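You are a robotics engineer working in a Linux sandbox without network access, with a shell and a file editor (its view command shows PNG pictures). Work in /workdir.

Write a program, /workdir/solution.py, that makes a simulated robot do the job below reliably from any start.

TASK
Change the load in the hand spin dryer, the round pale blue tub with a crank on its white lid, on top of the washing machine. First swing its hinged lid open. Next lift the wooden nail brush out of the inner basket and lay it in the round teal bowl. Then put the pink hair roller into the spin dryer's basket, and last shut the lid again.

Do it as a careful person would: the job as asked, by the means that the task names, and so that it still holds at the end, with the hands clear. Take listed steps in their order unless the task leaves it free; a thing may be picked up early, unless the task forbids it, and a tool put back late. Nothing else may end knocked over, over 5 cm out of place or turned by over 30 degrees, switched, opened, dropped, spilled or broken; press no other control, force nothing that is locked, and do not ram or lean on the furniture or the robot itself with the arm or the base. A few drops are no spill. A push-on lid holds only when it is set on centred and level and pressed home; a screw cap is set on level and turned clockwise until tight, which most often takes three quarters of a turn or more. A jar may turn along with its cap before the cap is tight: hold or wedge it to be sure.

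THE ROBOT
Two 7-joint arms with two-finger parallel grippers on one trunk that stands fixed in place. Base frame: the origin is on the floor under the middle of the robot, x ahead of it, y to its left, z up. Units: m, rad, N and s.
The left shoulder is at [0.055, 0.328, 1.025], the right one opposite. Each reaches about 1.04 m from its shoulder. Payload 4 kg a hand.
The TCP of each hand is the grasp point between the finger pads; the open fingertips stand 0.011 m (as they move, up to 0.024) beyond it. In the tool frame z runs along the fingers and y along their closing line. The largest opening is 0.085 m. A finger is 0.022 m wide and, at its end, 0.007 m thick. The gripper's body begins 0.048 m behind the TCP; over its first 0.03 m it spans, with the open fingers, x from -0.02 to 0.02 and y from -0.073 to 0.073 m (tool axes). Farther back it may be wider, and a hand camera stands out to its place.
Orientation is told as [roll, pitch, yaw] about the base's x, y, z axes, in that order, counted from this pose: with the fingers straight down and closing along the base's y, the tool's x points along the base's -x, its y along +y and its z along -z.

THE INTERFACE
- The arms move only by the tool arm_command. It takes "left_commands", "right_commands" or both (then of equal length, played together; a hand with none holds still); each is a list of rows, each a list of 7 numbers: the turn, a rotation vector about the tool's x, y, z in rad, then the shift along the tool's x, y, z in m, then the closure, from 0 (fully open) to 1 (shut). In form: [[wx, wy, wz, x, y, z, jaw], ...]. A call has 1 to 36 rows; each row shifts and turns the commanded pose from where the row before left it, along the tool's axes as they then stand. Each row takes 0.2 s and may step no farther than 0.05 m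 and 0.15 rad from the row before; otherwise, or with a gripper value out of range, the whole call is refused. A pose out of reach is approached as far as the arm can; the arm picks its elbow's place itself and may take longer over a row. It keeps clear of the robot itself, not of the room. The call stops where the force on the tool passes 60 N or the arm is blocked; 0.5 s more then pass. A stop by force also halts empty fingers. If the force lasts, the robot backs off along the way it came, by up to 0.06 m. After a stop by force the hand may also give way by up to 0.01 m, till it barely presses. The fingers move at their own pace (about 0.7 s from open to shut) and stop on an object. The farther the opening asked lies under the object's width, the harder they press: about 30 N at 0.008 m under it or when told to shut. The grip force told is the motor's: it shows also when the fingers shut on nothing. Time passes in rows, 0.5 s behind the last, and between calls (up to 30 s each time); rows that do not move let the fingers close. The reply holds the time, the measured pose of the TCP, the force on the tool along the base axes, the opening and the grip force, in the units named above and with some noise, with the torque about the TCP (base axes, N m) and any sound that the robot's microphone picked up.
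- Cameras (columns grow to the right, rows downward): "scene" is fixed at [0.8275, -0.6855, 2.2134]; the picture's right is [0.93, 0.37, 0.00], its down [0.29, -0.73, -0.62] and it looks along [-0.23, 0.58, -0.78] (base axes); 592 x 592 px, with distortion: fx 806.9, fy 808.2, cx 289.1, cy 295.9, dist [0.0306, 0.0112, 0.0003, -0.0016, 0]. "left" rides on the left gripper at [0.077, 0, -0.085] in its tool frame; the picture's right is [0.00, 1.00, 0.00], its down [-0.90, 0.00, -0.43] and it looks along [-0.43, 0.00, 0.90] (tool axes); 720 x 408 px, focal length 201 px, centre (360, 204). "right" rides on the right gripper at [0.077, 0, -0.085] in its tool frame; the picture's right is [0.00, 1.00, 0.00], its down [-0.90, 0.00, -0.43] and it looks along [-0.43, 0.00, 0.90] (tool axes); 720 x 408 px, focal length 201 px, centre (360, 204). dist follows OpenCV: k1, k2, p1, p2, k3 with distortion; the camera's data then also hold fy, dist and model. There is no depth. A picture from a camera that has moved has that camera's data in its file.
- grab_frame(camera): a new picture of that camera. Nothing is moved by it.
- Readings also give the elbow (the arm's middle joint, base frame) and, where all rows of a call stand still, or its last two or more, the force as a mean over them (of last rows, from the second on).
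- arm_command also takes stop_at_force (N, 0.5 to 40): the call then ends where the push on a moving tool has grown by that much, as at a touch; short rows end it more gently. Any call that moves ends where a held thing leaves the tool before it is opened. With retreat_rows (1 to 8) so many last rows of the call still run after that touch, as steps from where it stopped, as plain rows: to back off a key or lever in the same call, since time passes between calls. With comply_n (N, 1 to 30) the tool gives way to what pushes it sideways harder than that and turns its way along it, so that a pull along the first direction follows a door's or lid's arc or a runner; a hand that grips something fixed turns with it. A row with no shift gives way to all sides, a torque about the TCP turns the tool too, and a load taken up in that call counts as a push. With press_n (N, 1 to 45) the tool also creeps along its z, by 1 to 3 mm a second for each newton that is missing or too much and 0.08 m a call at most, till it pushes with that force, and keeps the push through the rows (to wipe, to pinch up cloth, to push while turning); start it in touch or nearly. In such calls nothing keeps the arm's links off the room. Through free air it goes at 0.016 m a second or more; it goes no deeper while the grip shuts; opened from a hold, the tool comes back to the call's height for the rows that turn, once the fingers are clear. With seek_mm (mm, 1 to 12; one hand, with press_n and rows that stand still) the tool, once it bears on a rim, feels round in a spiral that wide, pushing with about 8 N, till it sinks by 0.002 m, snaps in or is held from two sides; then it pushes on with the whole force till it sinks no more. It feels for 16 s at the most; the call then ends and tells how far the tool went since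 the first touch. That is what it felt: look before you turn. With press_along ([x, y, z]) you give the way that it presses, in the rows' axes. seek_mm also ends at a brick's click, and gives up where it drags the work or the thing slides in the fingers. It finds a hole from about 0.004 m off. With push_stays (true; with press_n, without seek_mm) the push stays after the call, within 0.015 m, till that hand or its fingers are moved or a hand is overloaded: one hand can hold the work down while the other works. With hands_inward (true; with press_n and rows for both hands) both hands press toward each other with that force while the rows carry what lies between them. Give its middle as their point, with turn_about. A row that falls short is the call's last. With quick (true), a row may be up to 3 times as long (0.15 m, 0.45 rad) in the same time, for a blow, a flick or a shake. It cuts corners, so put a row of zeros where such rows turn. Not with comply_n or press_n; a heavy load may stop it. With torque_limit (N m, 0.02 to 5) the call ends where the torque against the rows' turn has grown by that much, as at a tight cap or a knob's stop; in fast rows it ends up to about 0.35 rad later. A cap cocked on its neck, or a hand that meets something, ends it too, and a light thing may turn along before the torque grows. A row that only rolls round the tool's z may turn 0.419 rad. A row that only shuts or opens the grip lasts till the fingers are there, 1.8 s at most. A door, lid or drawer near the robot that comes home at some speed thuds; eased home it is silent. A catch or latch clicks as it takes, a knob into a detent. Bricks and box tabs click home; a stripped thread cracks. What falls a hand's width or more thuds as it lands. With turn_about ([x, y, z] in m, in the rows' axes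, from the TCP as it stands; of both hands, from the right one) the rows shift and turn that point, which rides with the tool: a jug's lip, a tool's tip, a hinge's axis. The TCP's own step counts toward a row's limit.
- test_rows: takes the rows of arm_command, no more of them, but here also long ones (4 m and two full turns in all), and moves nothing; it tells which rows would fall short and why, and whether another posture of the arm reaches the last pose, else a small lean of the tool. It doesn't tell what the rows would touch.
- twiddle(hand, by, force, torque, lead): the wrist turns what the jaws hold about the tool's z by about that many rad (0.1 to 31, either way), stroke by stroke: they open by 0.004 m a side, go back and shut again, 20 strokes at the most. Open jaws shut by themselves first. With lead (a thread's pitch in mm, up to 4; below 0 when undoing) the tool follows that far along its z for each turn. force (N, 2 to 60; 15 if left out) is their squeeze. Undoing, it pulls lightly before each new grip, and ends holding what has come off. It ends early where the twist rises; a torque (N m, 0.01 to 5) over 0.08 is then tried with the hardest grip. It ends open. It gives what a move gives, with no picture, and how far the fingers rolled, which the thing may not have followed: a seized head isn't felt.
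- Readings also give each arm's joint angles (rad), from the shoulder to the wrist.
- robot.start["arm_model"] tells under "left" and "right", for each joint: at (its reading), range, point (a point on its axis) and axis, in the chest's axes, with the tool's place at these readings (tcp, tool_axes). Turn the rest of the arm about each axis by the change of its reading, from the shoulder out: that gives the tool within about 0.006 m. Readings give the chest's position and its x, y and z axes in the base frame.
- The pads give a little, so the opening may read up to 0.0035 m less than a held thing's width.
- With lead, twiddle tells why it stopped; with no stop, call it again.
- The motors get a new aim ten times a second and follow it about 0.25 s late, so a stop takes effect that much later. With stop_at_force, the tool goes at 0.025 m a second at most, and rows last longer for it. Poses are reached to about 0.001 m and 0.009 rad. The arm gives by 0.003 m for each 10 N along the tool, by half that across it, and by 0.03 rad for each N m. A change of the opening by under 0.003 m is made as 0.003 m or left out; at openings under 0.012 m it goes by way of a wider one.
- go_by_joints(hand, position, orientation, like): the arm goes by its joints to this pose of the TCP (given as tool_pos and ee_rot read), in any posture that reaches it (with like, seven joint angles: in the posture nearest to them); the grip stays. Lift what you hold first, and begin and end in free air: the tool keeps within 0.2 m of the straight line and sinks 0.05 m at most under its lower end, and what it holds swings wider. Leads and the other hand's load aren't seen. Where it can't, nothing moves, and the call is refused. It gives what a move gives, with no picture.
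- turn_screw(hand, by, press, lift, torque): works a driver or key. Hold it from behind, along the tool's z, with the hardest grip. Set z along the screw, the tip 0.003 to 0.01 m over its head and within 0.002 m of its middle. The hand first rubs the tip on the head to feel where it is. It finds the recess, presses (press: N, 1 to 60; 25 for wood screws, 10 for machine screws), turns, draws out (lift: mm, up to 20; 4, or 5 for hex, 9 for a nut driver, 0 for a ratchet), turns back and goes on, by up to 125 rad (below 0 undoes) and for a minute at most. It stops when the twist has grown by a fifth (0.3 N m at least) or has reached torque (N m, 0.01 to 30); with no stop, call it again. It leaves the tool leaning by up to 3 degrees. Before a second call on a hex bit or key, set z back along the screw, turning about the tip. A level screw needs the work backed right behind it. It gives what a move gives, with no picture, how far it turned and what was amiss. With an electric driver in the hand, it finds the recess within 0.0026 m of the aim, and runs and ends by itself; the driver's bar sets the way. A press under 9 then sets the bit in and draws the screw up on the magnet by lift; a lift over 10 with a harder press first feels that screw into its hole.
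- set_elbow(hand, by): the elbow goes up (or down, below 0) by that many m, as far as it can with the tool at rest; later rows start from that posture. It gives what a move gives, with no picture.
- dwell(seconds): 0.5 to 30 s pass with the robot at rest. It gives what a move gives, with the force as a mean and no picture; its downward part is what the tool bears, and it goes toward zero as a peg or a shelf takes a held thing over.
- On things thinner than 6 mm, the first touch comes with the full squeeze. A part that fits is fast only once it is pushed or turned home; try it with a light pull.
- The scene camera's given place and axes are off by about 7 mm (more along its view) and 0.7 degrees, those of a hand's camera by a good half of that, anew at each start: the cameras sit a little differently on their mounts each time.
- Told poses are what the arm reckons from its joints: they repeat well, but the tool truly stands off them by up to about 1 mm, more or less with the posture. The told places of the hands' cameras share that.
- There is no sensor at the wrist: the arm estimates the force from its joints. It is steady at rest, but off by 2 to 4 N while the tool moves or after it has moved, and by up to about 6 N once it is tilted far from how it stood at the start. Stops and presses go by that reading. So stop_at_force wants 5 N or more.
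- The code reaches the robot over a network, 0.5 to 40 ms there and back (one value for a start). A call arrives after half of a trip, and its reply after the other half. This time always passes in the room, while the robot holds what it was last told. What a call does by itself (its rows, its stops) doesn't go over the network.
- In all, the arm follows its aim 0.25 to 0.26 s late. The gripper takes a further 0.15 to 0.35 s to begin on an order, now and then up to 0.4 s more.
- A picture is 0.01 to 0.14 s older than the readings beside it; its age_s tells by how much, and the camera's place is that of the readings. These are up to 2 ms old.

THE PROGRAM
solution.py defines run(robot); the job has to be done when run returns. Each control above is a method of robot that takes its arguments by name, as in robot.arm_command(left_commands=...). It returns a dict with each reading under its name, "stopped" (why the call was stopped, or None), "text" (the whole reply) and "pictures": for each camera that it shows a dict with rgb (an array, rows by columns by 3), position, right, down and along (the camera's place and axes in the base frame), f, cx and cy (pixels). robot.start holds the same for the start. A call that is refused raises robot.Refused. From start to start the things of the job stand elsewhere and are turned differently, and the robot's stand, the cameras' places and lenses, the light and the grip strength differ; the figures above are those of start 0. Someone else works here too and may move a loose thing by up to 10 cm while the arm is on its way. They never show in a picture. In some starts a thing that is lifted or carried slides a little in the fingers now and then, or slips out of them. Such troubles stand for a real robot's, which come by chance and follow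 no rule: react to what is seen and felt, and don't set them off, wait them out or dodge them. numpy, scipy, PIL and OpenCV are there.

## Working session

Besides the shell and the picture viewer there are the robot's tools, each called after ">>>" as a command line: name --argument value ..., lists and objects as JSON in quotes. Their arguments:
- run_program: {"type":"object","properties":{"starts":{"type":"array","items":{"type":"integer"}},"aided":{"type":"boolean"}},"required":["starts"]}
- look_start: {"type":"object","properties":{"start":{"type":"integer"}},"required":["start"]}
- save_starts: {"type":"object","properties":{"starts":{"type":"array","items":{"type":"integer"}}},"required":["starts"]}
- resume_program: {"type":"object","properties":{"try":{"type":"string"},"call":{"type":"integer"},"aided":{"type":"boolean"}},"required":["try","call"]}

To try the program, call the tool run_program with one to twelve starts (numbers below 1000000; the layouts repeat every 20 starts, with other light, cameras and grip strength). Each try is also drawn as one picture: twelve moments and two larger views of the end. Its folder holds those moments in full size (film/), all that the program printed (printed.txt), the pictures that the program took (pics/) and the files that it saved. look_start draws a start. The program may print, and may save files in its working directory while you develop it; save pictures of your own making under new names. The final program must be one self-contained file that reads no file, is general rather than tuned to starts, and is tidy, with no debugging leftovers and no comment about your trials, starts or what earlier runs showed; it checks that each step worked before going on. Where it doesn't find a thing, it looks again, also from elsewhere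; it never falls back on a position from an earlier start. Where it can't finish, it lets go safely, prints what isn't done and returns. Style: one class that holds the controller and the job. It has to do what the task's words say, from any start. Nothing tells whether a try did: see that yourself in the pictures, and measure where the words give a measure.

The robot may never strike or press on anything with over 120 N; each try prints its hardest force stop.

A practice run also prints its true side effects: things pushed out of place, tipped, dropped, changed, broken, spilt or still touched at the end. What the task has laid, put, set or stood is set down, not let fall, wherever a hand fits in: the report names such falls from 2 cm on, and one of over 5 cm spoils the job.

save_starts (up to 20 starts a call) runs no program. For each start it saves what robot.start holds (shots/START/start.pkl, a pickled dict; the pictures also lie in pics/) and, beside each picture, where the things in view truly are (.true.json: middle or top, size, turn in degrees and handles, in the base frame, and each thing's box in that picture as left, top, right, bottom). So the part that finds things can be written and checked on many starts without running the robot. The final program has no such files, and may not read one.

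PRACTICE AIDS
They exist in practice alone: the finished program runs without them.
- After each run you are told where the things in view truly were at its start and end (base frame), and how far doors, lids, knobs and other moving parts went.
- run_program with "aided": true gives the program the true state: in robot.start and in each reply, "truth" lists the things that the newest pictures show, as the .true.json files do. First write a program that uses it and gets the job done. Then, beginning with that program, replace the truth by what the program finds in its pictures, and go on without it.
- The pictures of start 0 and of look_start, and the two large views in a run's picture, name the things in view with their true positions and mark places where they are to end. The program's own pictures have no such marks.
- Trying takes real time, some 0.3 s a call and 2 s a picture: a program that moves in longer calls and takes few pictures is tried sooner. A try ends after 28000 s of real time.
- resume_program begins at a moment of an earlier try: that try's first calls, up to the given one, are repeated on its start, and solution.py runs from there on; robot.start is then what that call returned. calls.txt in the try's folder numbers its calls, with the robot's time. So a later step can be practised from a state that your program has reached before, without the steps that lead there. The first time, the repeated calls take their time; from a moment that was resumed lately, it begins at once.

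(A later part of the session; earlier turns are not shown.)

```bash
cd /workdir/dev && ls -la . ../runs && cat p_head.py p_vhelp.py
```

```text
.:
total 13156
drwxr-xr-x 2 agent agent    4096 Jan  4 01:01 .
drwxr-xr-x 7 agent agent    4096 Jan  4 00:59 ..
-rw-r--r-- 1 agent agent    4279 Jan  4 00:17 base.py
-rw-r--r-- 1 agent agent    1146 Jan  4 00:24 cam.py
-rw-r--r-- 1 agent agent    1137 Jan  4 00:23 e1.py
-rw-r--r-- 1 agent agent    1689 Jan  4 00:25 e2.py
-rw-r--r-- 1 agent agent    1216 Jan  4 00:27 e3.py
-rw-r--r-- 1 agent agent     717 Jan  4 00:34 e4.py
-rw-r--r-- 1 agent agent     683 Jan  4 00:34 grid.py
-rw-r--r-- 1 agent agent 5107791 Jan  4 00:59 m.png
-rw-r--r-- 1 agent agent 2806284 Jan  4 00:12 m0.png
-rw-r--r-- 1 agent agent 1971379 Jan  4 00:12 m1.png
-rw-r--r-- 1 agent agent 3444729 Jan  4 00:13 m2.png
-rw-r--r-- 1 agent agent     704 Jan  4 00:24 mont.py
-rw-r--r-- 1 agent agent     544 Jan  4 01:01 off.py
-rw-r--r-- 1 agent agent    6213 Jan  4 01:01 p_head.py
-rw-r--r-- 1 agent agent   14132 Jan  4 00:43 p_job.py
-rw-r--r-- 1 agent agent   11219 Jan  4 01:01 p_motion.py
-rw-r--r-- 1 agent agent    1840 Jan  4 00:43 p_truth.py
-rw-r--r-- 1 agent agent    7543 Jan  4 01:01 p_vhelp.py
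-rw-r--r-- 1 agent agent    3750 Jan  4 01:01 p_vision.py
-rw-r--r-- 1 agent agent    3518 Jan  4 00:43 spy.py
-rw-r--r-- 1 agent agent     736 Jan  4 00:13 summ.py
-rw-r--r-- 1 agent agent     365 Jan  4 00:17 t1.py
-rw-r--r-- 1 agent agent    1693 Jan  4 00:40 t2.py
-rw-r--r-- 1 agent agent    2035 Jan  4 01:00 t3.py
-rw-r--r-- 1 agent agent     871 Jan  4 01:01 t4.py
-rw-r--r-- 1 agent agent     648 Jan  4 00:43 truthlib.py

../runs:
total 80
drwxr-xr-x 20 agent agent 4096 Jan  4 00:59 .
drwxr-xr-x  7 agent agent 4096 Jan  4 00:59 ..
drwxr-xr-x  4 agent agent 4096 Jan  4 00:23 002_start3
drwxr-xr-x  4 agent agent 4096 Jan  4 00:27 003_start3
drwxr-xr-x  4 agent agent 4096 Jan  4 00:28 004_start0
drwxr-xr-x  4 agent agent 4096 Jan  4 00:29 004_start3
drwxr-xr-x  4 agent agent 4096 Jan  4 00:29 004_start8
drwxr-xr-x  4 agent agent 4096 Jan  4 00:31 005_start9
drwxr-xr-x  4 agent agent 4096 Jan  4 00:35 006_start9
drwxr-xr-x  4 agent agent 4096 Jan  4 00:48 007_start0
drwxr-xr-x  4 agent agent 4096 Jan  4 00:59 008_start0
drwxr-xr-x  4 agent agent 4096 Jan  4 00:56 008_start1
drwxr-xr-x  4 agent agent 4096 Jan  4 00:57 008_start2
drwxr-xr-x  4 agent agent 4096 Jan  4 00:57 008_start3
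drwxr-xr-x  4 agent agent 4096 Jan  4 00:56 008_start4
drwxr-xr-x  4 agent agent 4096 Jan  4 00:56 008_start5
drwxr-xr-x  4 agent agent 4096 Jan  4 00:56 008_start6
drwxr-xr-x  4 agent agent 4096 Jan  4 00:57 008_start7
drwxr-xr-x  4 agent agent 4096 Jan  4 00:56 008_start8
drwxr-xr-x  4 agent agent 4096 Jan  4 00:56 008_start9
"""Change the load of the hand spin dryer: lid open, brush to the bowl, roller in, lid shut."""

import itertools

import cv2
import numpy as np
from scipy.optimize import least_squares
from scipy.spatial import cKDTree
from scipy.spatial.transform import Rotation

DEG = np.pi / 180
AHEAD, ACROSS, UP = np.eye(3)

# The robot (m, N).
FINGERS_DOWN = np.diag([-1.0, 1.0, -1.0])
FULL_OPENING = 0.085
HALF_FINGER = 0.011
CAMERA_AT = np.array([0.077, 0.0, -0.085])
CAMERA_SQUINT = 25.5 * DEG
HAND_LENGTH = 0.309
WRIST_NEAR, WRIST_FAR = 0.265, 0.724
TOUCH, BUMP = 6.0, 10.0

# Where the search for things begins; all places and heights are then measured.
WORKTOP_HEIGHT = 0.85
SEARCH_X, SEARCH_Y = (0.42, 1.05), (-0.62, 0.62)

# The spin dryer. Heights count from the worktop. Places on the lid are given as
# (out from the hinge, along the hinge, above the hinge) with the lid shut.
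TUB_RADIUS, TUB_HEIGHT = 0.118, 0.170
BASKET_RADIUS, BASKET_HEIGHT, BASKET_FLOOR = 0.095, 0.163, 0.042
HINGE_BACK, HINGE_HEIGHT = 0.124, 0.175
LID_RADIUS, LID_BOTTOM, LID_TOP = 0.118, -0.003, 0.009
TAB_ROOT, TAB_END, TAB_WIDTH, TAB_BOTTOM = 0.242, 0.266, 0.050, 0.001
TUB_PROFILE = np.array([(0, 0.042), (0.084, 0.042), (0.092, 0.164), (0.112, 0.165),
                        (0.113, 0.171), (0.120, 0.171), (0.121, 0)])

# The bowl and the two loads. A load's long axis is its own x.
BOWL_RADIUS, BOWL_HEIGHT, BOWL_FLOOR = 0.069, 0.060, 0.006
BOWL_PROFILE = np.array([(0, 0.006), (0.046, 0.006), (0.059, 0.020), (0.066, 0.060),
                         (0.070, 0.060), (0.071, 0)])
CLUTTER_HEIGHT = 0.05
BRUSH, ROLLER = "nail brush", "hair roller"
SIZE = {BRUSH: np.array([0.095, 0.038, 0.014]), ROLLER: np.array([0.064, 0.030, 0.030])}
BRISTLES = 0.015

# Range of hue (degrees), range of saturation and least brightness; two blurs (pixels).
COLOURS = {"tub": ((145, 220), (0.055, 0.38), 0.12), "bowl": ((166, 205), (0.42, 1.0), 0.04),
           "clutter": ((100, 300), (0.30, 1.0), 0.06),
           BRUSH: ((14, 52), (0.25, 1.0), 0.10), ROLLER: ((315, 368), (0.10, 1.0), 0.13)}
FINE, COARSE = 0.8, 2.2


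def turn(axis, angle):
    """Rotation matrix about an axis, or a stack of them for many angles."""
    return Rotation.from_rotvec(np.asarray(angle)[..., None] * axis).as_matrix()


def attitude(heading, lean):
    """Tool axes with the fingers leaning from straight down toward a heading, camera on top."""
    return turn(UP, heading) @ turn(ACROSS, -np.asarray(lean)) @ np.diag([1.0, -1.0, -1.0])


def length(vectors):
    return np.linalg.norm(vectors, axis=-1)


def bearing(vector):
    return np.arctan2(vector[..., 1], vector[..., 0])


def wrap(angle, period=2 * np.pi):
    return (angle + period / 2) % period - period / 2


def ring(count):
    """Level unit vectors, evenly spread."""
    return turn(UP, np.linspace(0, 2 * np.pi, count, endpoint=False)) @ AHEAD


def combinations(*values):
    """Every combination of the values, as one array for each argument."""
    return np.array(list(itertools.product(*values)), float).T


def tip_depth(opening):
    """How far the fingertips stand beyond the TCP."""
    return np.interp(opening, [0, 0.03, 0.055, 0.07, 0.085], [0.024, 0.0235, 0.0205, 0.017, 0.011])


def hand_balls(opening):
    """The gripper, its cameras and the wrist as balls (x, y, z, radius) in the tool frame."""
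    tip, half = tip_depth(opening), opening / 2
    knuckle_y = np.interp(opening, [0, 0.055, 0.085], [0.057, 0.064, 0.065])
    knuckle_z = np.interp(opening, [0, 0.055, 0.085], [-0.064, -0.081, -0.091])
    balls = [(0.078, 0, -0.099, 0.021)]
    balls += [(0.062, y, -0.148, 0.022) for y in (-0.028, 0, 0.028)]
    balls += [(0, y, -0.07, 0.021) for y in (-0.018, 0, 0.018)]
    balls += [(0.03 * x, 0.03 * y, -0.108, 0.008) for x, y, _ in ring(8)]
    balls += [(0, 0, z, 0.039) for z in np.arange(-0.125, -0.22, -0.018)]
    balls += [(0, 0, z, 0.05) for z in (-0.25, -0.28, -HAND_LENGTH)]
    balls += [(-0.052, y, z, 0.004) for y in (-0.014, 0.014) for z in (-0.086, -0.103, -0.12)]
    for x, y in itertools.product((-1, 1), repeat=2):
        balls.append((0.008 * x, (half + 0.0035) * y, tip - 0.003, 0.0035))
        balls += [(0.005 * x, (half + 0.006) * y, tip - z, 0.006) for z in (0.013, 0.024, 0.035)]
        balls += list(np.linspace((0.008 * x, (half + 0.026) * y, tip - 0.049, 0.007),
                                  (0.008 * x, knuckle_y * y, knuckle_z, 0.007), 5))
        balls += list(np.linspace((0.013 * x, (half + 0.008) * y, tip - 0.043, 0.007),
                                  (0.013 * x, 0.013 * y, -0.08, 0.007), 4, endpoint=False))
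    return np.array(balls)


def distance_to_vessel(points, foot, profile):
    """Signed distance to a round vessel given by its (radius, height) profile."""
    radius, height = length(points[..., :2] - foot[:2]), points[..., 2] - foot[2]
    nearest = np.full(radius.shape, np.inf)
    for (r0, h0), (dr, dh) in zip(profile, np.diff(profile, axis=0)):
        part = np.clip(((radius - r0) * dr + (height - h0) * dh) / (dr * dr + dh * dh), 0, 1)
        nearest = np.minimum(nearest, np.hypot(radius - r0 - part * dr, height - h0 - part * dh))
    return np.where(height < np.interp(radius, *profile.T), -nearest, nearest)


def distance_to_block(*overhangs):
    """Signed distance to a block, from how far a point lies beyond it in each direction."""
    overhangs = np.stack(overhangs, -1)
    return length(np.maximum(overhangs, 0)) + np.minimum(overhangs.max(-1), 0)


def lid_frame(dryer):
    """Hinge point and lid axes of a dryer state (x, y, worktop height, yaw, lid angle)."""
    facing = turn(UP, dryer[..., 3])
    hinge = dryer[..., :3] + facing @ [HINGE_BACK, 0, HINGE_HEIGHT]
    return hinge, facing @ turn(ACROSS, dryer[..., 4]) @ np.diag([-1.0, -1.0, 1.0])


def load_corners(kind):
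    """Points that span the coloured part of a load, in its own frame."""
    half = SIZE[kind] / 2
    if kind == ROLLER:
        return np.array([(end, y, z) for end in (-1, 1) for y, z, _ in ring(24)]) * half
    rounding = 0.006
    rim = ring(16) @ turn(UP, np.pi / 16)
    rim = np.sign(rim.round(6)) * (half - rounding) + rounding * rim
    return np.vstack([rim - half * UP, rim + half * UP])


def project(view, points):
    """Pixels at which points show; far outside the picture for those behind the camera."""
    local = (points - view["eye"]) @ view["axes"].T
    x, y = np.moveaxis(np.clip(local[..., :2] / np.maximum(local[..., 2:], 1e-4), -9, 9), -1, 0)
    k1, k2, p1, p2, k3 = view["dist"]
    r2 = x * x + y * y
    gain = 1 + np.polyval([k3, k2, k1, 0], np.minimum(r2, 1))
    flat = np.stack([x * gain + 2 * p1 * x * y + p2 * (r2 + 2 * x * x),
                     y * gain + 2 * p2 * x * y + p1 * (r2 + 2 * y * y)], -1)
    return flat * view["lens"].diagonal()[:2] + view["lens"][:2, 2]


def on_level(view, pixel, height):
    """Where the line of sight through a pixel meets a level plane."""
    x, y = cv2.undistortPoints(np.float64([[pixel]]), view["lens"], view["dist"]).ravel()
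    ray = np.array([x, y, 1]) @ view["axes"]
    return view["eye"] + ray * (height - view["eye"][2]) / min(ray[2], -1e-3)


def sample(image, pixels):
    """Values of an image at a table of pixels; zero outside."""
    return cv2.remap(np.asarray(image, np.float32), np.float32(pixels), None, cv2.INTER_LINEAR)


def colour_mask(view, name):
    (low, high), (weak, strong), dark = COLOURS[name]
    hue, saturation, value = np.moveaxis(view["hsv"], -1, 0)
    return (((hue - low) % 360 < high - low) & (saturation > weak) & (saturation <= strong)
            & (value > dark))


def colour_patches(view, kind):
    """Pixels of each patch of a load's colour."""
    mask = cv2.morphologyEx(np.uint8(colour_mask(view, kind)), cv2.MORPH_OPEN, np.ones((3, 3)))
    count, labels = cv2.connectedComponents(cv2.dilate(mask, np.ones((3, 3))))
    patches = []
    for label in range(1, count):
        rows, columns = np.nonzero((labels == label) & (mask > 0))
        _, saturation, value = view["hsv"][rows, columns].T
        vivid = saturation * value > 0.4 * np.median(saturation * value)
        if vivid.sum() > 25 and np.percentile(saturation, 80) > COLOURS[kind][1][0] + 0.04:
            patches.append(np.column_stack([columns, rows])[vivid])
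    return patches


def worktop_grid(height, pitch):
    return combinations(np.arange(*SEARCH_X, pitch), np.arange(*SEARCH_Y, pitch), [height]).T


def colour_contrast(view, name, inside, outside):
    """For each row: how much more of the inside points than of the outside ones have a colour."""
    mask = cv2.GaussianBlur(np.float32(colour_mask(view, name)), (0, 0), 0.8)
    inner, outer = project(view, inside), project(view, outside)
    shown = sample(view["clear"], inner) * sample(view["clear"], outer)
    return np.mean(shown * (sample(mask, inner) - sample(mask, outer)), 1)


def tub_likeness(view, feet):
    """How well a pale blue band, as wide and tall as the tub's wall, shows over each foot point."""
    angles, heights = np.linspace(-1, 1, 9), np.linspace(0.02, 0.14, 5)
    pairs = [(a, 0.115, 0.140, a, 0.090, 0.184) for a in angles]
    pairs += [(a, 0.112, 0.020, a, 0.135, 0.000) for a in angles]
    pairs += [(1.0 * side, 0.114, h, 1.45 * side, 0.135, h) for h in heights for side in (-1, 1)]
    facing = turn(UP, bearing(view["eye"] - feet)).transpose(0, 2, 1)
    inside, outside = [feet[:, None] + np.column_stack([r * np.cos(a), r * np.sin(a), h]) @ facing
                       for a, r, h in np.reshape(np.transpose(pairs), (2, 3, -1))]
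    return colour_contrast(view, "tub", inside, outside)


def bowl_likeness(view, feet, band):
    """How well teal ends at the rim of a bowl on each foot point, give or take a band."""
    middles = feet[:, None] + BOWL_HEIGHT * UP
    return colour_contrast(view, "bowl", middles + (BOWL_RADIUS - band) * ring(36),
                           middles + (BOWL_RADIUS + band) * ring(36))


def dryer_edges(states, eye):
    """Points and directions of the dryer's edges for each state, and which of them face the eye."""
    edges = []
    for face, rim, tab in ((UP, LID_TOP, LID_TOP), (-UP, LID_BOTTOM, TAB_BOTTOM)):
        edges += [(HINGE_BACK * AHEAD + LID_RADIUS * side + rim * UP, side, face) for side in ring(48)[3:-2]]
        edges += [((TAB_END, y, tab), AHEAD, face) for y in np.linspace(-0.4, 0.4, 7) * TAB_WIDTH]
        edges += [((x, y * TAB_WIDTH / 2, tab), y * ACROSS, face) for y in (-1, 1)
                  for x in np.linspace(TAB_ROOT + 0.004, TAB_END - 0.003, 5)]
    hinge, lid = lid_frame(states)
    points, sides, faces = np.array(edges).transpose(1, 0, 2)[:, None] @ lid.transpose(0, 2, 1)
    points = points + hinge[:, None]
    shown = (np.sum((eye - points) * sides, -1) > 0) | (np.sum((eye - points) * faces, -1) > 0)
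    rims = states[:, None, :3] + np.vstack([TUB_RADIUS * ring(36) + TUB_HEIGHT * UP,
                                            BASKET_RADIUS * ring(36) + BASKET_HEIGHT * UP])
    round_rims = np.broadcast_to(np.cross(UP, np.vstack([ring(36)] * 2)), rims.shape)
    uncovered = np.broadcast_to(states[:, 4:] > 25 * DEG, rims.shape[:2])
    return (np.hstack([points, rims]), np.hstack([np.cross(sides, faces), round_rims]),
            np.hstack([shown, uncovered]))


def dryer_likeness(views, states, blur):
    """Mean sharpness of the pictures across the dryer's edges, for each state."""
    total = 0
    for view in views:
        image = view["blurred"][blur]
        points, directions, shown = dryer_edges(states, view["eye"])
        pixels = project(view, points)
        along = project(view, points + 0.001 * directions) - pixels
        along *= blur / (length(along)[..., None] + 1e-9)
        across, lengthwise = [length(sample(image, pixels + step) - sample(image, pixels - step))
                              for step in (along[..., ::-1] * [1, -1], along)]
        edge = np.maximum(across - lengthwise, 0)
        edge = np.where(sample(view["clear"], pixels) > 0.99, edge / (edge + 0.06), 0.25)
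        total = total + np.sum(edge * shown, 1) / shown.sum(1)
    return total / len(views)


def maximise(score, start, spread, rounds=10):
    """Cross-entropy search for the best-scoring state about a start; gives state and score."""
    random = np.random.default_rng(0)
    best, spread = np.array(start, float), np.array(spread, float)
    for _ in range(rounds):
        trials = np.vstack([best, best + spread * random.standard_normal((120, len(best)))])
        scores = score(trials)
        order = np.argsort(-scores)
        best, spread = trials[order[0]], 0.4 * spread + 0.6 * trials[order[:12]].std(0)
    return best, scores.max()


def fit_load(kind, views, patches, guess):
    """Pose of a load whose outline matches its patch in every view, and the misfit in pixels."""
    directions = ring(16)[:, :2].T
    corners = load_corners(kind)
    seen = np.concatenate([(patch @ directions).max(0) for patch in patches])
    rests = [np.eye(3), turn(AHEAD if kind == BRUSH else -ACROSS, np.pi / 2)]

    def axes_of(state, rest):
        return turn(np.array([*state[4:], 0]), 1.0) @ turn(UP, state[3]) @ rest

    def misfit(state, rest):
        points = state[:3] + corners @ axes_of(state, rest).T
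        drawn = np.concatenate([(project(view, points) @ directions).max(0) for view in views])
        return np.concatenate([drawn - seen, 10 * state[4:]])

    fits = [(least_squares(misfit, [*guess, yaw, 0, 0], args=(rest,), loss="soft_l1", max_nfev=25,
                           x_scale=[0.01] * 3 + [0.3] * 3), rest)
            for rest in rests for yaw in np.arange(3) * np.pi / 3]
    fit, rest = min(fits, key=lambda pair: pair[0].cost)
    return (fit.x[:3], axes_of(fit.x, rest)), np.mean(abs(fit.fun))
```

```bash
cd /workdir/dev && cat p_motion.py p_vision.py
```

```text
class SpinDryerJob:
    """Controller and job. A pose is (position, axes); a step that fails raises RuntimeError."""

    def __init__(self, robot):
        self.robot = robot
        self.reading = robot.start
        self.shoulders = {hand: np.add(robot.start["chest position"], model["point"][1])
                          for hand, model in robot.start["arm_model"].items()}
        self.hand = "left"
        self.opening = FULL_OPENING
        self.dryer = None
        self.bowl = None
        self.clutter = None
        self.loads = {}
        self.held = None

    # ---------------------------------------------------------------- the arm

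    def pose_of(self, hand):
        axes = Rotation.from_euler("xyz", self.reading[hand + "_ee_rot"]).as_matrix()
        return np.array(self.reading[hand + "_tool_pos"]), axes @ FINGERS_DOWN

    @property
    def pose(self):
        return self.pose_of(self.hand)

    @property
    def width(self):
        return self.reading[self.hand + "_grip_width"]

    @property
    def shoulder(self):
        return self.shoulders[self.hand]

    @property
    def worktop(self):
        return WORKTOP_HEIGHT if self.dryer is None else self.dryer[2]

    def play(self, steps, **options):
        """Send rows at the present opening; tells whether they ran to their end."""
        closure = float(np.clip(1 - self.opening / FULL_OPENING, 0, 1))
        rows = [[*map(float, step), closure] for step in steps]
        for first in range(0, len(rows), 36):
            command = {self.hand + "_commands": rows[first:first + 36]}
            self.reading = self.robot.arm_command(**command, **options)
            if self.reading["stopped"]:
                return False
        return True

    def set_jaws(self, opening):
        self.opening = min(opening, FULL_OPENING)
        self.play(np.zeros((1, 6)))

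    def path(self, waypoints, step):
        """Close-set poses from the present one through the waypoints, all within reach."""
        places, axes = [[part] for part in self.pose]
        for place, aim in waypoints:
            swing = Rotation.from_matrix(aim @ axes[-1].T).as_rotvec()
            count = int(max(length(place - places[-1]) / step, length(swing) / 0.1)) + 1
            parts = np.arange(1, count + 1) / count
            places += list(places[-1] + parts[:, None] * (place - places[-1]))
            axes += list(turn(swing, parts) @ axes[-1])
        places = np.array(places[1:])
        return places, self.leaned_into_reach(places, np.array(axes[1:]))

    def move(self, waypoints, step=0.025, **options):
        """Go straight through the waypoints; tells whether nothing stopped the hand."""
        place, axes = self.pose
        steps = []
        for next_place, next_axes in zip(*self.path(waypoints, step)):
            swing = Rotation.from_matrix(axes.T @ next_axes).as_rotvec()
            swing *= 0.145 / max(length(swing), 0.145)
            steps.append([*swing, *(next_place - place) @ axes])
            place, axes = next_place, axes @ turn(swing, 1.0)
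        return self.play(steps, **options)

    def shift(self, by, **options):
        place, axes = self.pose
        return self.move([(place + by, axes)], **options)

    def travel(self, place, axes):
        """Go to a pose through free air, by the lowest way that keeps clear of everything."""
        here, now = self.pose
        ways = [[(place, axes)]]
        for back, height in itertools.product((0, 0.1, 0.2), (0, 0.14, 0.19, 0.23, 0.27, 0.32)):
            level = max(self.worktop + height, min(here[2], place[2]))
            over = [np.array([*p[:2], max(p[2], level)]) for p in (here, place)]
            middle = (over[0] + over[1]) / 2 - back * AHEAD
            half_turned = Rotation.from_matrix([now, axes]).mean().as_matrix()
            ways.append([(over[0], now), (middle, half_turned), (over[1], axes), (place, axes)])
        ends = np.array([here, place])
        at_ends = self.clearance(ends, self.leaned_into_reach(ends, np.array([now, axes])))

        def shortfall(way):
            places, turned = self.path(way, 0.012)
            wanted = np.min(at_ends - 0.004 + 0.3 * length((places[:, None] - ends)[..., :2]), 1)
            tight = np.minimum(wanted, 0.03) - self.clearance(places, turned)
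            return max(0, tight.max(), WRIST_NEAR - self.wrist_distance(places, turned).min())

        way = min(ways, key=shortfall)
        if shortfall(way) > 0.02:
            raise RuntimeError("there is no clear way for the hand")
        if not self.move(way) or length(self.pose[0] - place) > 0.01:
            raise RuntimeError("the hand did not get where it was sent")

    def ready_pose(self):
        side = np.sign(self.shoulder[1])
        return self.shoulder + [0.40, -0.08 * side, 0.21], attitude(-10 * DEG * side, 45 * DEG)

    def take_posture(self):
        """Bring the arm in front of the machine with the elbow up and the camera on top."""
        place, axes = self.ready_pose()
        orientation = Rotation.from_matrix(axes @ FINGERS_DOWN).as_euler("xyz")
        for posture in ({"like": [0, -0.2, 0, 1.7, 0, 0.8, 0]}, {}):
            try:
                self.reading = self.robot.go_by_joints(hand=self.hand, position=place.tolist(),
                                                       orientation=orientation.tolist(), **posture)
                return
            except self.robot.Refused:
                continue
        self.move([(place, axes)])

    # ------------------------------------------------------ reach and clearance

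    def wrist_distance(self, places, axes):
        return length(places - HAND_LENGTH * axes[..., 2] - self.shoulder)

    def leaned_into_reach(self, places, axes):
        """The axes, tipped toward the shoulder as little as the arm's length demands."""
        span = length(places - self.shoulder)
        outward = (places - self.shoulder) / span[..., None]
        allowed = (span ** 2 + HAND_LENGTH ** 2 - WRIST_FAR ** 2) / (2 * span * HAND_LENGTH)
        actual = np.sum(outward * axes[..., 2], -1)
        excess = np.arccos(np.clip(actual, -1, 1)) - np.arccos(np.clip(allowed, -1, 1))
        about = np.cross(axes[..., 2], outward)
        return turn(about, np.maximum(excess, 0) / (length(about) + 1e-9)) @ axes

    def reachable(self, places, axes):
        distance = self.wrist_distance(places, axes)
        return (distance > WRIST_NEAR + 0.02) & (distance < WRIST_FAR + 1e-6)

    def free_space(self, points, without=None):
        """Distance of points from everything known to stand about, but for one load."""
        gaps = [points[..., 2] - self.worktop]
        if self.dryer is not None:
            gaps.append(distance_to_vessel(points, self.dryer[:3], TUB_PROFILE))
            hinge, axes = lid_frame(self.dryer)
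            out, along, above = np.moveaxis((points - hinge) @ axes, -1, 0)
            radius = np.hypot(out - HINGE_BACK, along)
            thick = np.maximum(LID_BOTTOM - above, above - LID_TOP)
            gaps.append(distance_to_block(radius - LID_RADIUS, thick))
            gaps.append(distance_to_block(np.maximum(TAB_ROOT - out, out - TAB_END),
                                          abs(along) - TAB_WIDTH / 2, thick))
            gaps.append(distance_to_block(radius - 0.075, abs(above - 0.035) - 0.03))
            # Over the dryer's rear half only the height that the lid sweeps counts as free.
            gaps.append(distance_to_block(self.dryer[0] + 0.02 - points[..., 0],
                                          hinge[2] + TAB_END - points[..., 2]))
        if self.bowl is not None:
            gaps.append(distance_to_vessel(points, self.bowl, BOWL_PROFILE))
        if self.clutter is not None:
            above = points[..., 2] - self.worktop - CLUTTER_HEIGHT
            beside = np.zeros(above.shape)
            beside[above < 0.05] = self.clutter.query(points[above < 0.05][:, :2])[0] - 0.004
            gaps.append(distance_to_block(beside, above))
        for kind, (place, axes) in self.loads.items():
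            if kind != without:
                beyond = abs((points - place) @ axes) - SIZE[kind] / 2
                gaps.append(distance_to_block(*np.moveaxis(beyond, -1, 0)))
        return np.min(gaps, 0)

    def held_balls(self):
        """The load in the hand as balls in the tool frame."""
        if self.held is None:
            return np.zeros((0, 4))
        kind, place, axes = self.held
        reach, radius = SIZE[kind][0] / 2 - 0.008, SIZE[kind][1] / 2 + 0.005
        return np.array([(*place + t * axes[:, 0], radius) for t in np.linspace(-reach, reach, 7)])

    def clearance(self, places, axes, opening=None, without=None):
        """Least gap of the hand at each pose; with an opening given, of the bare hand."""
        if opening is None:
            balls = np.vstack([hand_balls(self.width), self.held_balls()])
        else:
            balls = hand_balls(opening)
        points = places[:, None] + balls[:, :3] @ axes.transpose(0, 2, 1)
        return (self.free_space(points, without) - balls[:, 3]).min(1)

    def descent_clearance(self, places, axes, opening, kind):
        """Least gap on the way straight down to each pose, or -1 where it is out of reach."""
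        gaps = np.where(self.reachable(places, axes), 1.0, -1.0)
        for height in (0, 0.015, 0.04, 0.08, 0.13):
            live = gaps > -0.01
            if live.any():
                raised = places[live] + height * UP
                leaned = self.leaned_into_reach(raised, axes[live])
                gaps[live] = np.minimum(gaps[live], self.clearance(raised, leaned, opening, kind))
        return gaps

    def floor_under(self, place):
        if length(place[:2] - self.dryer[:2]) < BASKET_RADIUS:
            return self.worktop + BASKET_FLOOR
        if self.bowl is not None and length(place[:2] - self.bowl[:2]) < BOWL_RADIUS - 0.01:
            return self.worktop + BOWL_FLOOR
        return self.worktop

    def look_at(self, target, distance, tilt, heading, extent=0.0, kind=None):
        """Picture of a point from the free pose nearest to the wished one.

        The tilt counts from straight down. With an extent, a patch of that radius must be in sight.
        """
        farther, steeper, aside = combinations(np.arange(0, 0.17, 0.04), np.arange(-40, 41, 8) * DEG,
                                               np.arange(-60, 61, 15) * DEG)
        sight = attitude(heading + aside, tilt + steeper)[..., 2]
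        axes = attitude(heading + aside, tilt + steeper + CAMERA_SQUINT)
        eyes = target - (distance + farther)[:, None] * sight
        places = eyes - axes @ CAMERA_AT
        cost = 4 * farther + abs(steeper) + 0.5 * abs(aside) + 20 * ~self.reachable(places, axes)
        cost += 200 * np.maximum(0.035 - self.clearance(places, axes), 0)
        if extent:
            patch = target + extent * ring(6)
            parts = np.linspace(0.05, 0.9, 30)[:, None, None, None]
            lines = patch + parts * (eyes[:, None] - patch)
            cost += 3 * (self.free_space(lines, kind).min(0) < 0.002).mean(1)
        best = np.argmin(cost)
        self.travel(places[best], axes[best])
        return self.snap()

    # ----------------------------------------------------------------- seeing

    def develop(self, picture, camera):
        """A picture with its colour cast taken out and the hand's own parts marked as not clear."""
        image = np.float32(picture["rgb"]) / 255
        greys = cv2.blur(image, (3, 3))[::3, ::3].reshape(-1, 3)
        greys = greys[(greys.max(1) < 0.97) & (greys.min(1) > 0.6 * greys.max(1))]
        greys = greys[greys.sum(1) >= np.percentile(greys.sum(1), 60)]
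        white = np.median(greys / greys.mean(1, keepdims=True), 0)
        image = np.minimum(image / white, 1 / white.max())
        view = {
            "eye": np.array(picture["position"]),
            "axes": np.array([picture["right"], picture["down"], picture["along"]]),
            "lens": np.array([[picture["f"], 0, picture["cx"]],
                              [0, picture.get("fy", picture["f"]), picture["cy"]], [0, 0, 1]]),
            "dist": np.array(picture.get("dist", np.zeros(5)), float),
            "blurred": {blur: cv2.GaussianBlur(image, (0, 0), blur) for blur in (FINE, COARSE)},
            "clear": np.ones(image.shape[:2], np.float32),
        }
        view["hsv"] = cv2.cvtColor(view["blurred"][FINE], cv2.COLOR_RGB2HSV)
        if camera in self.shoulders:
            place, axes = self.pose_of(camera)
            balls = np.vstack([hand_balls(self.reading[camera + "_grip_width"]), self.held_balls()])
            for ball in balls[(balls[:, 2] > -0.095) & (balls[:, 0] < 0.06)]:
                rim = place + axes @ ball[:3] + (ball[3] + 0.005) * ring(12) @ view["axes"]
                cv2.fillConvexPoly(view["clear"], np.int32(project(view, rim)), 0)
        return view

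    def snap(self, camera=None):
        camera = camera or self.hand
        return self.develop(self.robot.grab_frame(camera=camera)["pictures"][camera], camera)

    def searching_views(self):
        """Pictures of the worktop from ever new places."""
        yield self.snap("scene")
        for x, y in itertools.product((0.62, 0.80), (0.1, 0.35, -0.15)):
            spot = np.array([x, y * np.sign(self.shoulder[1]), self.worktop])
            yield self.look_at(spot, 0.42, 15 * DEG, bearing(spot - self.shoulder))

    def spot_dryer(self, views):
        """Rough state of the dryer, or None."""
        feet = worktop_grid(self.worktop, 0.012)
        scores = sum(tub_likeness(view, feet) for view in views)
        turned = (0, 0) if self.dryer is None else self.dryer[3:]
        return np.array([*feet[np.argmax(scores)], *turned]) if scores.max() > 0.25 else None

    def spot_bowl(self, views):
        """Rough foot point of the bowl, or None."""
        feet = worktop_grid(self.worktop, 0.01)
        scores = sum(bowl_likeness(view, feet, 0.012) for view in views)
        return feet[np.argmax(scores)] if scores.max() > 0.45 else None

    def fit_dryer(self, views):
        """State of the dryer that best fits close pictures of it, and how well it does."""
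        def likeness(blur):
            return lambda states: dryer_likeness(views, states, blur)

        fits = []
        for guess in (self.dryer, self.spot_dryer(views)):
            if guess is None:
                continue
            state, _ = maximise(likeness(COARSE), guess, [0.008, 0.008, 0.005, 0, 0], 5)
            for index, values in ((4, np.arange(0, 101, 1.0)), (3, np.arange(-45, 46, 1.0))) * 2:
                trials = np.tile(state, (len(values), 1))
                trials[:, index] = values * DEG
                state = trials[np.argmax(likeness(COARSE)(trials) + likeness(FINE)(trials))]
            fits.append(maximise(likeness(FINE), state, [0.002, 0.002, 0.003, 0.015, 0.015], 12))
        return max(fits, key=lambda fit: fit[1])
```

```bash
cd /workdir/dev && cat p_job.py p_truth.py
```

```text
    # ---------------------------------------------------------------- the lid

    def at_lid(self, angle, on_lid, on_tool, lean, aside=0.0):
        """Pose that puts a point of the tool on a point of the lid, opened by an angle."""
        hinge, lid = lid_frame(np.array([*self.dryer[:4], angle]))
        axes = attitude(self.dryer[3] + aside, lean)
        return hinge + lid @ on_lid - axes @ on_tool, axes

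    def under_tab(self, angle, aside):
        """Pose with the shut fingertips bearing the tab from below."""
        lean = np.interp(angle, [0, 80 * DEG], [75 * DEG, 105 * DEG])
        aside *= np.interp(angle, [20 * DEG, 70 * DEG], [1, 0])
        return self.at_lid(angle, [TAB_END - 0.014, 0, TAB_BOTTOM],
                           [HALF_FINGER, 0, tip_depth(0)], lean, aside)

    def round_tab(self, angle):
        """Pose with the ends of the pads on the tab's two sides."""
        return self.at_lid(angle, [TAB_END - 0.010, 0, (TAB_BOTTOM + LID_TOP) / 2],
                           [0, 0, tip_depth(TAB_WIDTH) - 0.010], 105 * DEG)

    def over_tab(self, angle):
        """Pose with the shut fingertips lying on the tab from above."""
        lean = 55 * DEG
        overlap = np.interp(angle, [0, 35 * DEG], [0.03, 0.018])
        rise = overlap * np.tan(max(angle + lean - 90 * DEG, 0))
        return self.at_lid(angle, [TAB_END - overlap, 0, LID_TOP + rise],
                           [-HALF_FINGER, 0, tip_depth(0)], lean)

    @staticmethod
    def drawn_back(pose, by):
        place, axes = pose
        return place - by * axes[:, 2], axes

    @staticmethod
    def arc(start, end):
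        return np.linspace(start, end, int(abs(end - start) / (2.5 * DEG)) + 2)

    def open_lid(self):
        """Push the lid up by its tab. The tub stands loose, so a rigid grip would drag it."""
        for _ in range(4):
            self.find_dryer()
            goal = next((angle for angle in np.arange(91, 76, -1) * DEG
                         if self.wrist_distance(*self.round_tab(angle + 4 * DEG)) < WRIST_FAR), 76 * DEG)
            if self.dryer[4] > goal - 5 * DEG:
                return
            start = self.dryer[4] - 3 * DEG
            inward = np.sign(self.shoulder[1] - self.dryer[1] + 0.05 * np.sign(self.shoulder[1]))
            for aside in np.arange(0, 46, 9) * DEG * inward:
                place, axes = self.under_tab(start, aside)
                before = place - 0.04 * turn(UP, self.dryer[3] + aside) @ AHEAD
                if self.reachable(before, axes):
                    break
            self.set_jaws(0)
            self.travel(before, axes)
            if self.dryer_moved():
                continue
            if self.move([(place, axes)], 0.004, stop_at_force=TOUCH):
                self.move([self.under_tab(a, aside) for a in self.arc(start, goal - 15 * DEG)])
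                self.move([self.under_tab(a, aside) for a in self.arc(goal - 15 * DEG, goal)],
                          stop_at_force=BUMP)
                self.move([self.drawn_back(self.pose, 0.14)])
            else:
                self.move([(before, axes)])
        raise RuntimeError("the lid does not open")

    def pull_lid_forward(self, goal):
        """Draw the upright lid by the sides of its tab, letting go between strokes to ease the strain."""
        self.set_jaws(TAB_WIDTH + 0.022)
        grip = self.round_tab(self.dryer[4])
        self.travel(*self.drawn_back(grip, 0.14))
        self.move([self.drawn_back(grip, 0.05)])
        if not self.dryer_moved() and self.move([grip], 0.005, stop_at_force=TOUCH):
            for stroke in np.array_split(self.arc(self.dryer[4], goal)[1:], 2):
                self.set_jaws(TAB_WIDTH - 0.005)
                if abs(self.width - TAB_WIDTH) > 0.004:
                    break
                self.move([self.round_tab(angle) for angle in stroke])
                self.set_jaws(TAB_WIDTH + 0.012)
            self.set_jaws(TAB_WIDTH + 0.022)
        self.move([self.drawn_back(self.pose, 0.08)])

    def shut_lid(self):
        """Draw the lid forward, then push it down from above till it rests on the tub."""
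        pressed = False
        for _ in range(7):
            self.find_dryer()
            if pressed and self.dryer[4] < 2 * DEG:
                return
            if self.dryer[4] > 60 * DEG:
                self.pull_lid_forward(50 * DEG)
                continue
            start = self.dryer[4] + 8 * DEG
            self.set_jaws(0)
            self.travel(*self.drawn_back(self.over_tab(start), 0.04))
            self.move([self.over_tab(angle) for angle in self.arc(start, 3 * DEG)])
            pressed = not self.move([self.over_tab(-3 * DEG)], 0.0015, stop_at_force=TOUCH)
            self.shift(0.05 * UP - 0.02 * AHEAD)
        raise RuntimeError("the lid does not shut")

    # -------------------------------------------------------------- the loads

    def plan_set_down(self, held):
        """Best pose for setting a held load down in its vessel, and its cost."""
        kind, place_in_hand, axes_in_hand = held
        vessel = self.bowl if kind == BRUSH else self.dryer[:3]
        outward = bearing(vessel - self.shoulder)
        offsets = (0,) if kind == BRUSH else (0, 0.015, 0.03, 0.045)
        tilts = (0, -6, 6, -12, 12, -24, 24)
        aside, tilt, offset, upright = combinations(np.arange(-75, 76, 15) * DEG, np.array(tilts) * DEG,
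                                                    offsets, (0,) if kind == BRUSH else (0, 1))
        level = np.arctan2(axes_in_hand[2, 0], axes_in_hand[0, 0]) + upright * np.pi / 2
        lean = wrap(level - 25 * DEG, np.pi) + 25 * DEG + tilt
        axes = attitude(outward + aside, lean)
        depth = -(load_corners(kind) @ (axes @ axes_in_hand)[:, 2].T).min(0)
        depth += BRISTLES if kind == BRUSH else 0
        middles = vessel + offset[:, None] * (turn(UP, outward) @ AHEAD)
        middles[:, 2] = self.floor_under(vessel) + depth
        places = middles - axes @ place_in_hand
        gaps = self.descent_clearance(places, axes, SIZE[kind][1] + 0.012, kind)
        cost = self.tightness(gaps) + 0.1 * abs(aside) + 12 * tilt ** 2 + 3 * offset
        best = np.argmin(cost)
        return (places[best], axes[best]), cost[best]

    @staticmethod
    def tightness(gaps):
        return (np.maximum(0.014 - gaps, 0) / 0.008) ** 2

    def grasp_choices(self, kind):
        """Tool poses that take a load from above, with a cost for each."""
        middle, own = self.loads[kind]
        outward = bearing(middle - self.shoulder)
        if abs(own[2, 0]) > 0.8:
            aside, lean, sink = combinations(np.arange(-90, 91, 15) * DEG, np.arange(5, 61, 5) * DEG,
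                                             (0.016, 0.010))
            axes = attitude(outward + aside, lean)
            spots = middle + np.outer(SIZE[kind][0] / 2 - sink, own[:, 0] * np.sign(own[2, 0]))
            cost = 0.15 * abs(aside) + 0.5 * abs(lean - 20 * DEG) + 50 * (0.016 - sink)
            return spots - 0.008 * axes[..., 2], axes, cost
        heading = outward + wrap(bearing(own[:, 0]) - outward, np.pi)
        along = own[:, 0] * np.sign(np.cos(bearing(own[:, 0]) - heading))
        lean, offset, cant, skew = combinations(
            np.arange(-16, 49, 4) * DEG, np.linspace(-0.36, 0.36, 9) * SIZE[kind][0],
            np.array([0, -10, 10, -20, 20]) * DEG, np.array([0, -20, 20]) * DEG)
        axes = turn(turn(UP, heading) @ AHEAD, cant) @ attitude(heading + skew, lean)
        spots = middle + np.outer(offset, along)
        spots[:, 2] = np.maximum(spots[:, 2], self.floor_under(middle) + 0.018)
        cost = 0.5 * abs(lean - 15 * DEG) + 12 * abs(offset) + 4 * abs(cant) + 5 * abs(skew)
        return spots - 0.013 * axes[..., 2], axes, cost

    def plan_grasp(self, kind):
        """The grasp and jaw opening that suit both the load's place and its vessel."""
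        middle, own = self.loads[kind]
        places, axes, wish = self.grasp_choices(kind)
        plans = []
        for spare, penalty in ((0.026, 0), (0.014, 0.4)):
            opening = SIZE[kind][1] + spare
            gaps = self.descent_clearance(places, axes, opening, kind)
            cost = wish + penalty + self.tightness(gaps)
            for i in np.argsort(cost)[:15]:
                if gaps[i] > -0.004:
                    held = kind, (middle - places[i]) @ axes[i], axes[i].T @ own
                    plans.append((cost[i] + 0.5 * self.plan_set_down(held)[1], i, opening))
        if not plans:
            raise RuntimeError(f"the hand does not fit round the {kind}")
        _, best, opening = min(plans)
        return places[best], axes[best], opening

    def holds(self):
        return self.width > 0.015 and self.reading[self.hand + "_gripper_force"] > 4

    def rise(self):
        """Go straight up till the fingers and their load are over the rim around them."""
        place = self.pose[0]
        in_tub = length(place[:2] - self.dryer[:2]) < TUB_RADIUS
        level = self.worktop + (TUB_HEIGHT if in_tub else BOWL_HEIGHT) + 0.065
        if place[2] < level:
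            self.shift((level - place[2]) * UP, step=0.012)

    def pick_up(self, kind):
        place, axes, opening = self.plan_grasp(kind)
        self.set_jaws(opening)
        self.travel(place + 0.06 * UP, axes)
        if self.load_moved(kind):
            raise RuntimeError(f"the {kind} has moved")
        self.move([(place, axes)], 0.005, stop_at_force=TOUCH)
        if length(self.pose[0] - place) > 0.008:
            raise RuntimeError(f"the hand met something on its way down to the {kind}")
        self.set_jaws(0.018)
        if not self.holds():
            raise RuntimeError(f"the fingers missed the {kind}")
        middle, own = self.loads.pop(kind)
        place, axes = self.pose
        # The pads centre the load and turn it square to themselves.
        along = own[:, 0] @ axes
        self.held = (kind, (middle - place) @ axes * [1, 0, 1],
                     turn(ACROSS, -np.arctan2(along[2], along[0])))
        self.rise()

    def check_hold(self):
        if not self.holds():
            raise RuntimeError(f"the {self.held[0]} slipped out of the fingers")

    def set_down(self, kind):
        for _ in range(4):
            self.check_hold()
            (place, axes), _ = self.plan_set_down(self.held)
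            rim = BOWL_HEIGHT - BOWL_FLOOR if kind == BRUSH else TUB_HEIGHT - BASKET_FLOOR
            self.travel(place + (rim + 0.03) * UP, axes)
            if kind == BRUSH and self.bowl_moved():
                self.find_bowl()
            elif kind == ROLLER and self.dryer_moved():
                self.find_dryer()
            else:
                break
        else:
            raise RuntimeError(f"the place for the {kind} keeps moving")
        self.check_hold()
        if self.move([(place + 0.02 * UP, axes)], 0.005, stop_at_force=BUMP):
            self.move([(place - 0.012 * UP, axes)], 0.0015, stop_at_force=TOUCH)
        if self.holds() and self.pose[0][2] > place[2] + 0.035:
            self.rise()
            raise RuntimeError(f"the {kind} met something on its way down")
        self.let_go()

    def let_go(self):
        self.held = None
        self.set_jaws(self.width + 0.014)
        self.rise()

    def arrived(self, kind):
        """Whether a load lies in its vessel, as both were last seen."""
        middle = self.loads[kind][0]
        vessel, radius, rim = ((self.bowl, BOWL_RADIUS - 0.025, BOWL_HEIGHT) if kind == BRUSH else
                               (self.dryer, BASKET_RADIUS - 0.008, BASKET_HEIGHT - 0.04))
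        return length(middle[:2] - vessel[:2]) < radius and middle[2] < self.worktop + rim

    def transfer(self, kind):
        """Bring a load to its vessel, starting over from wherever it is after any mishap."""
        for _ in range(8):
            try:
                if self.held is None:
                    self.find_bowl()
                    self.find_load(kind)
                    if self.arrived(kind):
                        return
                    self.pick_up(kind)
                self.set_down(kind)
            except RuntimeError as trouble:
                print(f"Trying again: {trouble}.")
                if self.held is None or not self.holds():
                    self.let_go()
        raise RuntimeError(f"the {kind} could not be brought to its place")

    # ---------------------------------------------------------------- the job

    def choose_hand(self):
        """Work with the arm that has the shorter way to the dryer and the bowl."""
        views = [self.develop(picture, name) for name, picture in self.robot.start["pictures"].items()]
        self.dryer, self.bowl = self.spot_dryer(views), self.spot_bowl(views)
        places = np.array([thing[:3] for thing in (self.dryer, self.bowl) if thing is not None])
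        if len(places):
            self.hand = min(self.shoulders, key=lambda hand: length(places - self.shoulders[hand]).max())
        self.take_posture()

    def withdraw(self):
        """Set down whatever is still in the hand and take the hand clear."""
        if self.held is not None and self.holds():
            self.shift((self.worktop - self.pose[0][2]) * UP, step=0.003, stop_at_force=TOUCH)
            self.let_go()
        self.travel(*self.ready_pose())

    def run(self):
        steps = [("open the lid", self.open_lid),
                 ("lay the nail brush in the bowl", lambda: self.transfer(BRUSH)),
                 ("put the hair roller into the basket", lambda: self.transfer(ROLLER)),
                 ("shut the lid", self.shut_lid)]
        try:
            self.choose_hand()
            while steps:
                steps[0][1]()
                print(f"Done: {steps.pop(0)[0]}.")
        except (RuntimeError, self.robot.Refused) as trouble:
            print(f"Giving up: {trouble}. Not done: {', '.join(name for name, _ in steps)}.")
        try:
            self.withdraw()
        except (RuntimeError, self.robot.Refused) as trouble:
            print(f"The hand is not back at rest: {trouble}.")


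def run(robot):
    SpinDryerJob(robot).run()
    def develop(self, picture, name):
        return picture
    def snap(self, camera=None):
        camera = camera or self.hand
        return self.robot.grab_frame(camera=camera)["pictures"][camera]
    def spot_dryer(self, views): return true_dryer(self.robot.T)
    def spot_bowl(self, views): return true_bowl(self.robot.T)
    def find_dryer(self):
        if self.held is None: self.opening = FULL_OPENING
        self.dryer = self.spot_dryer(0)
        hinge, lid = lid_frame(self.dryer)
        a = self.dryer[4]
        if a < 20*DEG:
            self.look_at(self.dryer[:3] + TUB_HEIGHT*UP, 0.25, 10*DEG, self.dryer[3])
            self.look_at(hinge + lid @ [TAB_ROOT, 0, 0], 0.2, 50*DEG, self.dryer[3])
        else:
            self.look_at(hinge + lid @ [0.15, 0, 0], 0.3, 70*DEG, self.dryer[3])
            self.look_at(self.dryer[:3] + TUB_HEIGHT*UP, 0.25, 35*DEG, self.dryer[3])
        self.dryer = self.spot_dryer(0)
    def dryer_moved(self):
        self.snap(); return length(self.spot_dryer(0)[:2]-self.dryer[:2])>0.006
    def bowl_moved(self):
        self.snap(); return length(self.spot_bowl(0)[:2]-self.bowl[:2])>0.006
    def find_bowl(self):
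        if self.held is None: self.opening = FULL_OPENING
        self.look_at(self.bowl + BOWL_HEIGHT*UP, 0.24, 0, bearing(self.bowl - self.shoulder))
        self.bowl = self.spot_bowl(0)
    def find_load(self, kind):
        self.snap('scene')
        self.loads.pop(kind, None)
        g = true_load(self.robot.T, kind)[0]; out = bearing(g - self.shoulder)
        self.look_at(g, 0.22, 25*DEG, out + 30*DEG, 0.04, kind)
        self.look_at(g, 0.22, 0*DEG, out, 0.04, kind)
        self.loads[kind] = true_load(self.robot.T, kind)
    def load_moved(self, kind):
        self.snap(); return length(true_load(self.robot.T, kind)[0]-self.loads[kind][0])>0.006
```

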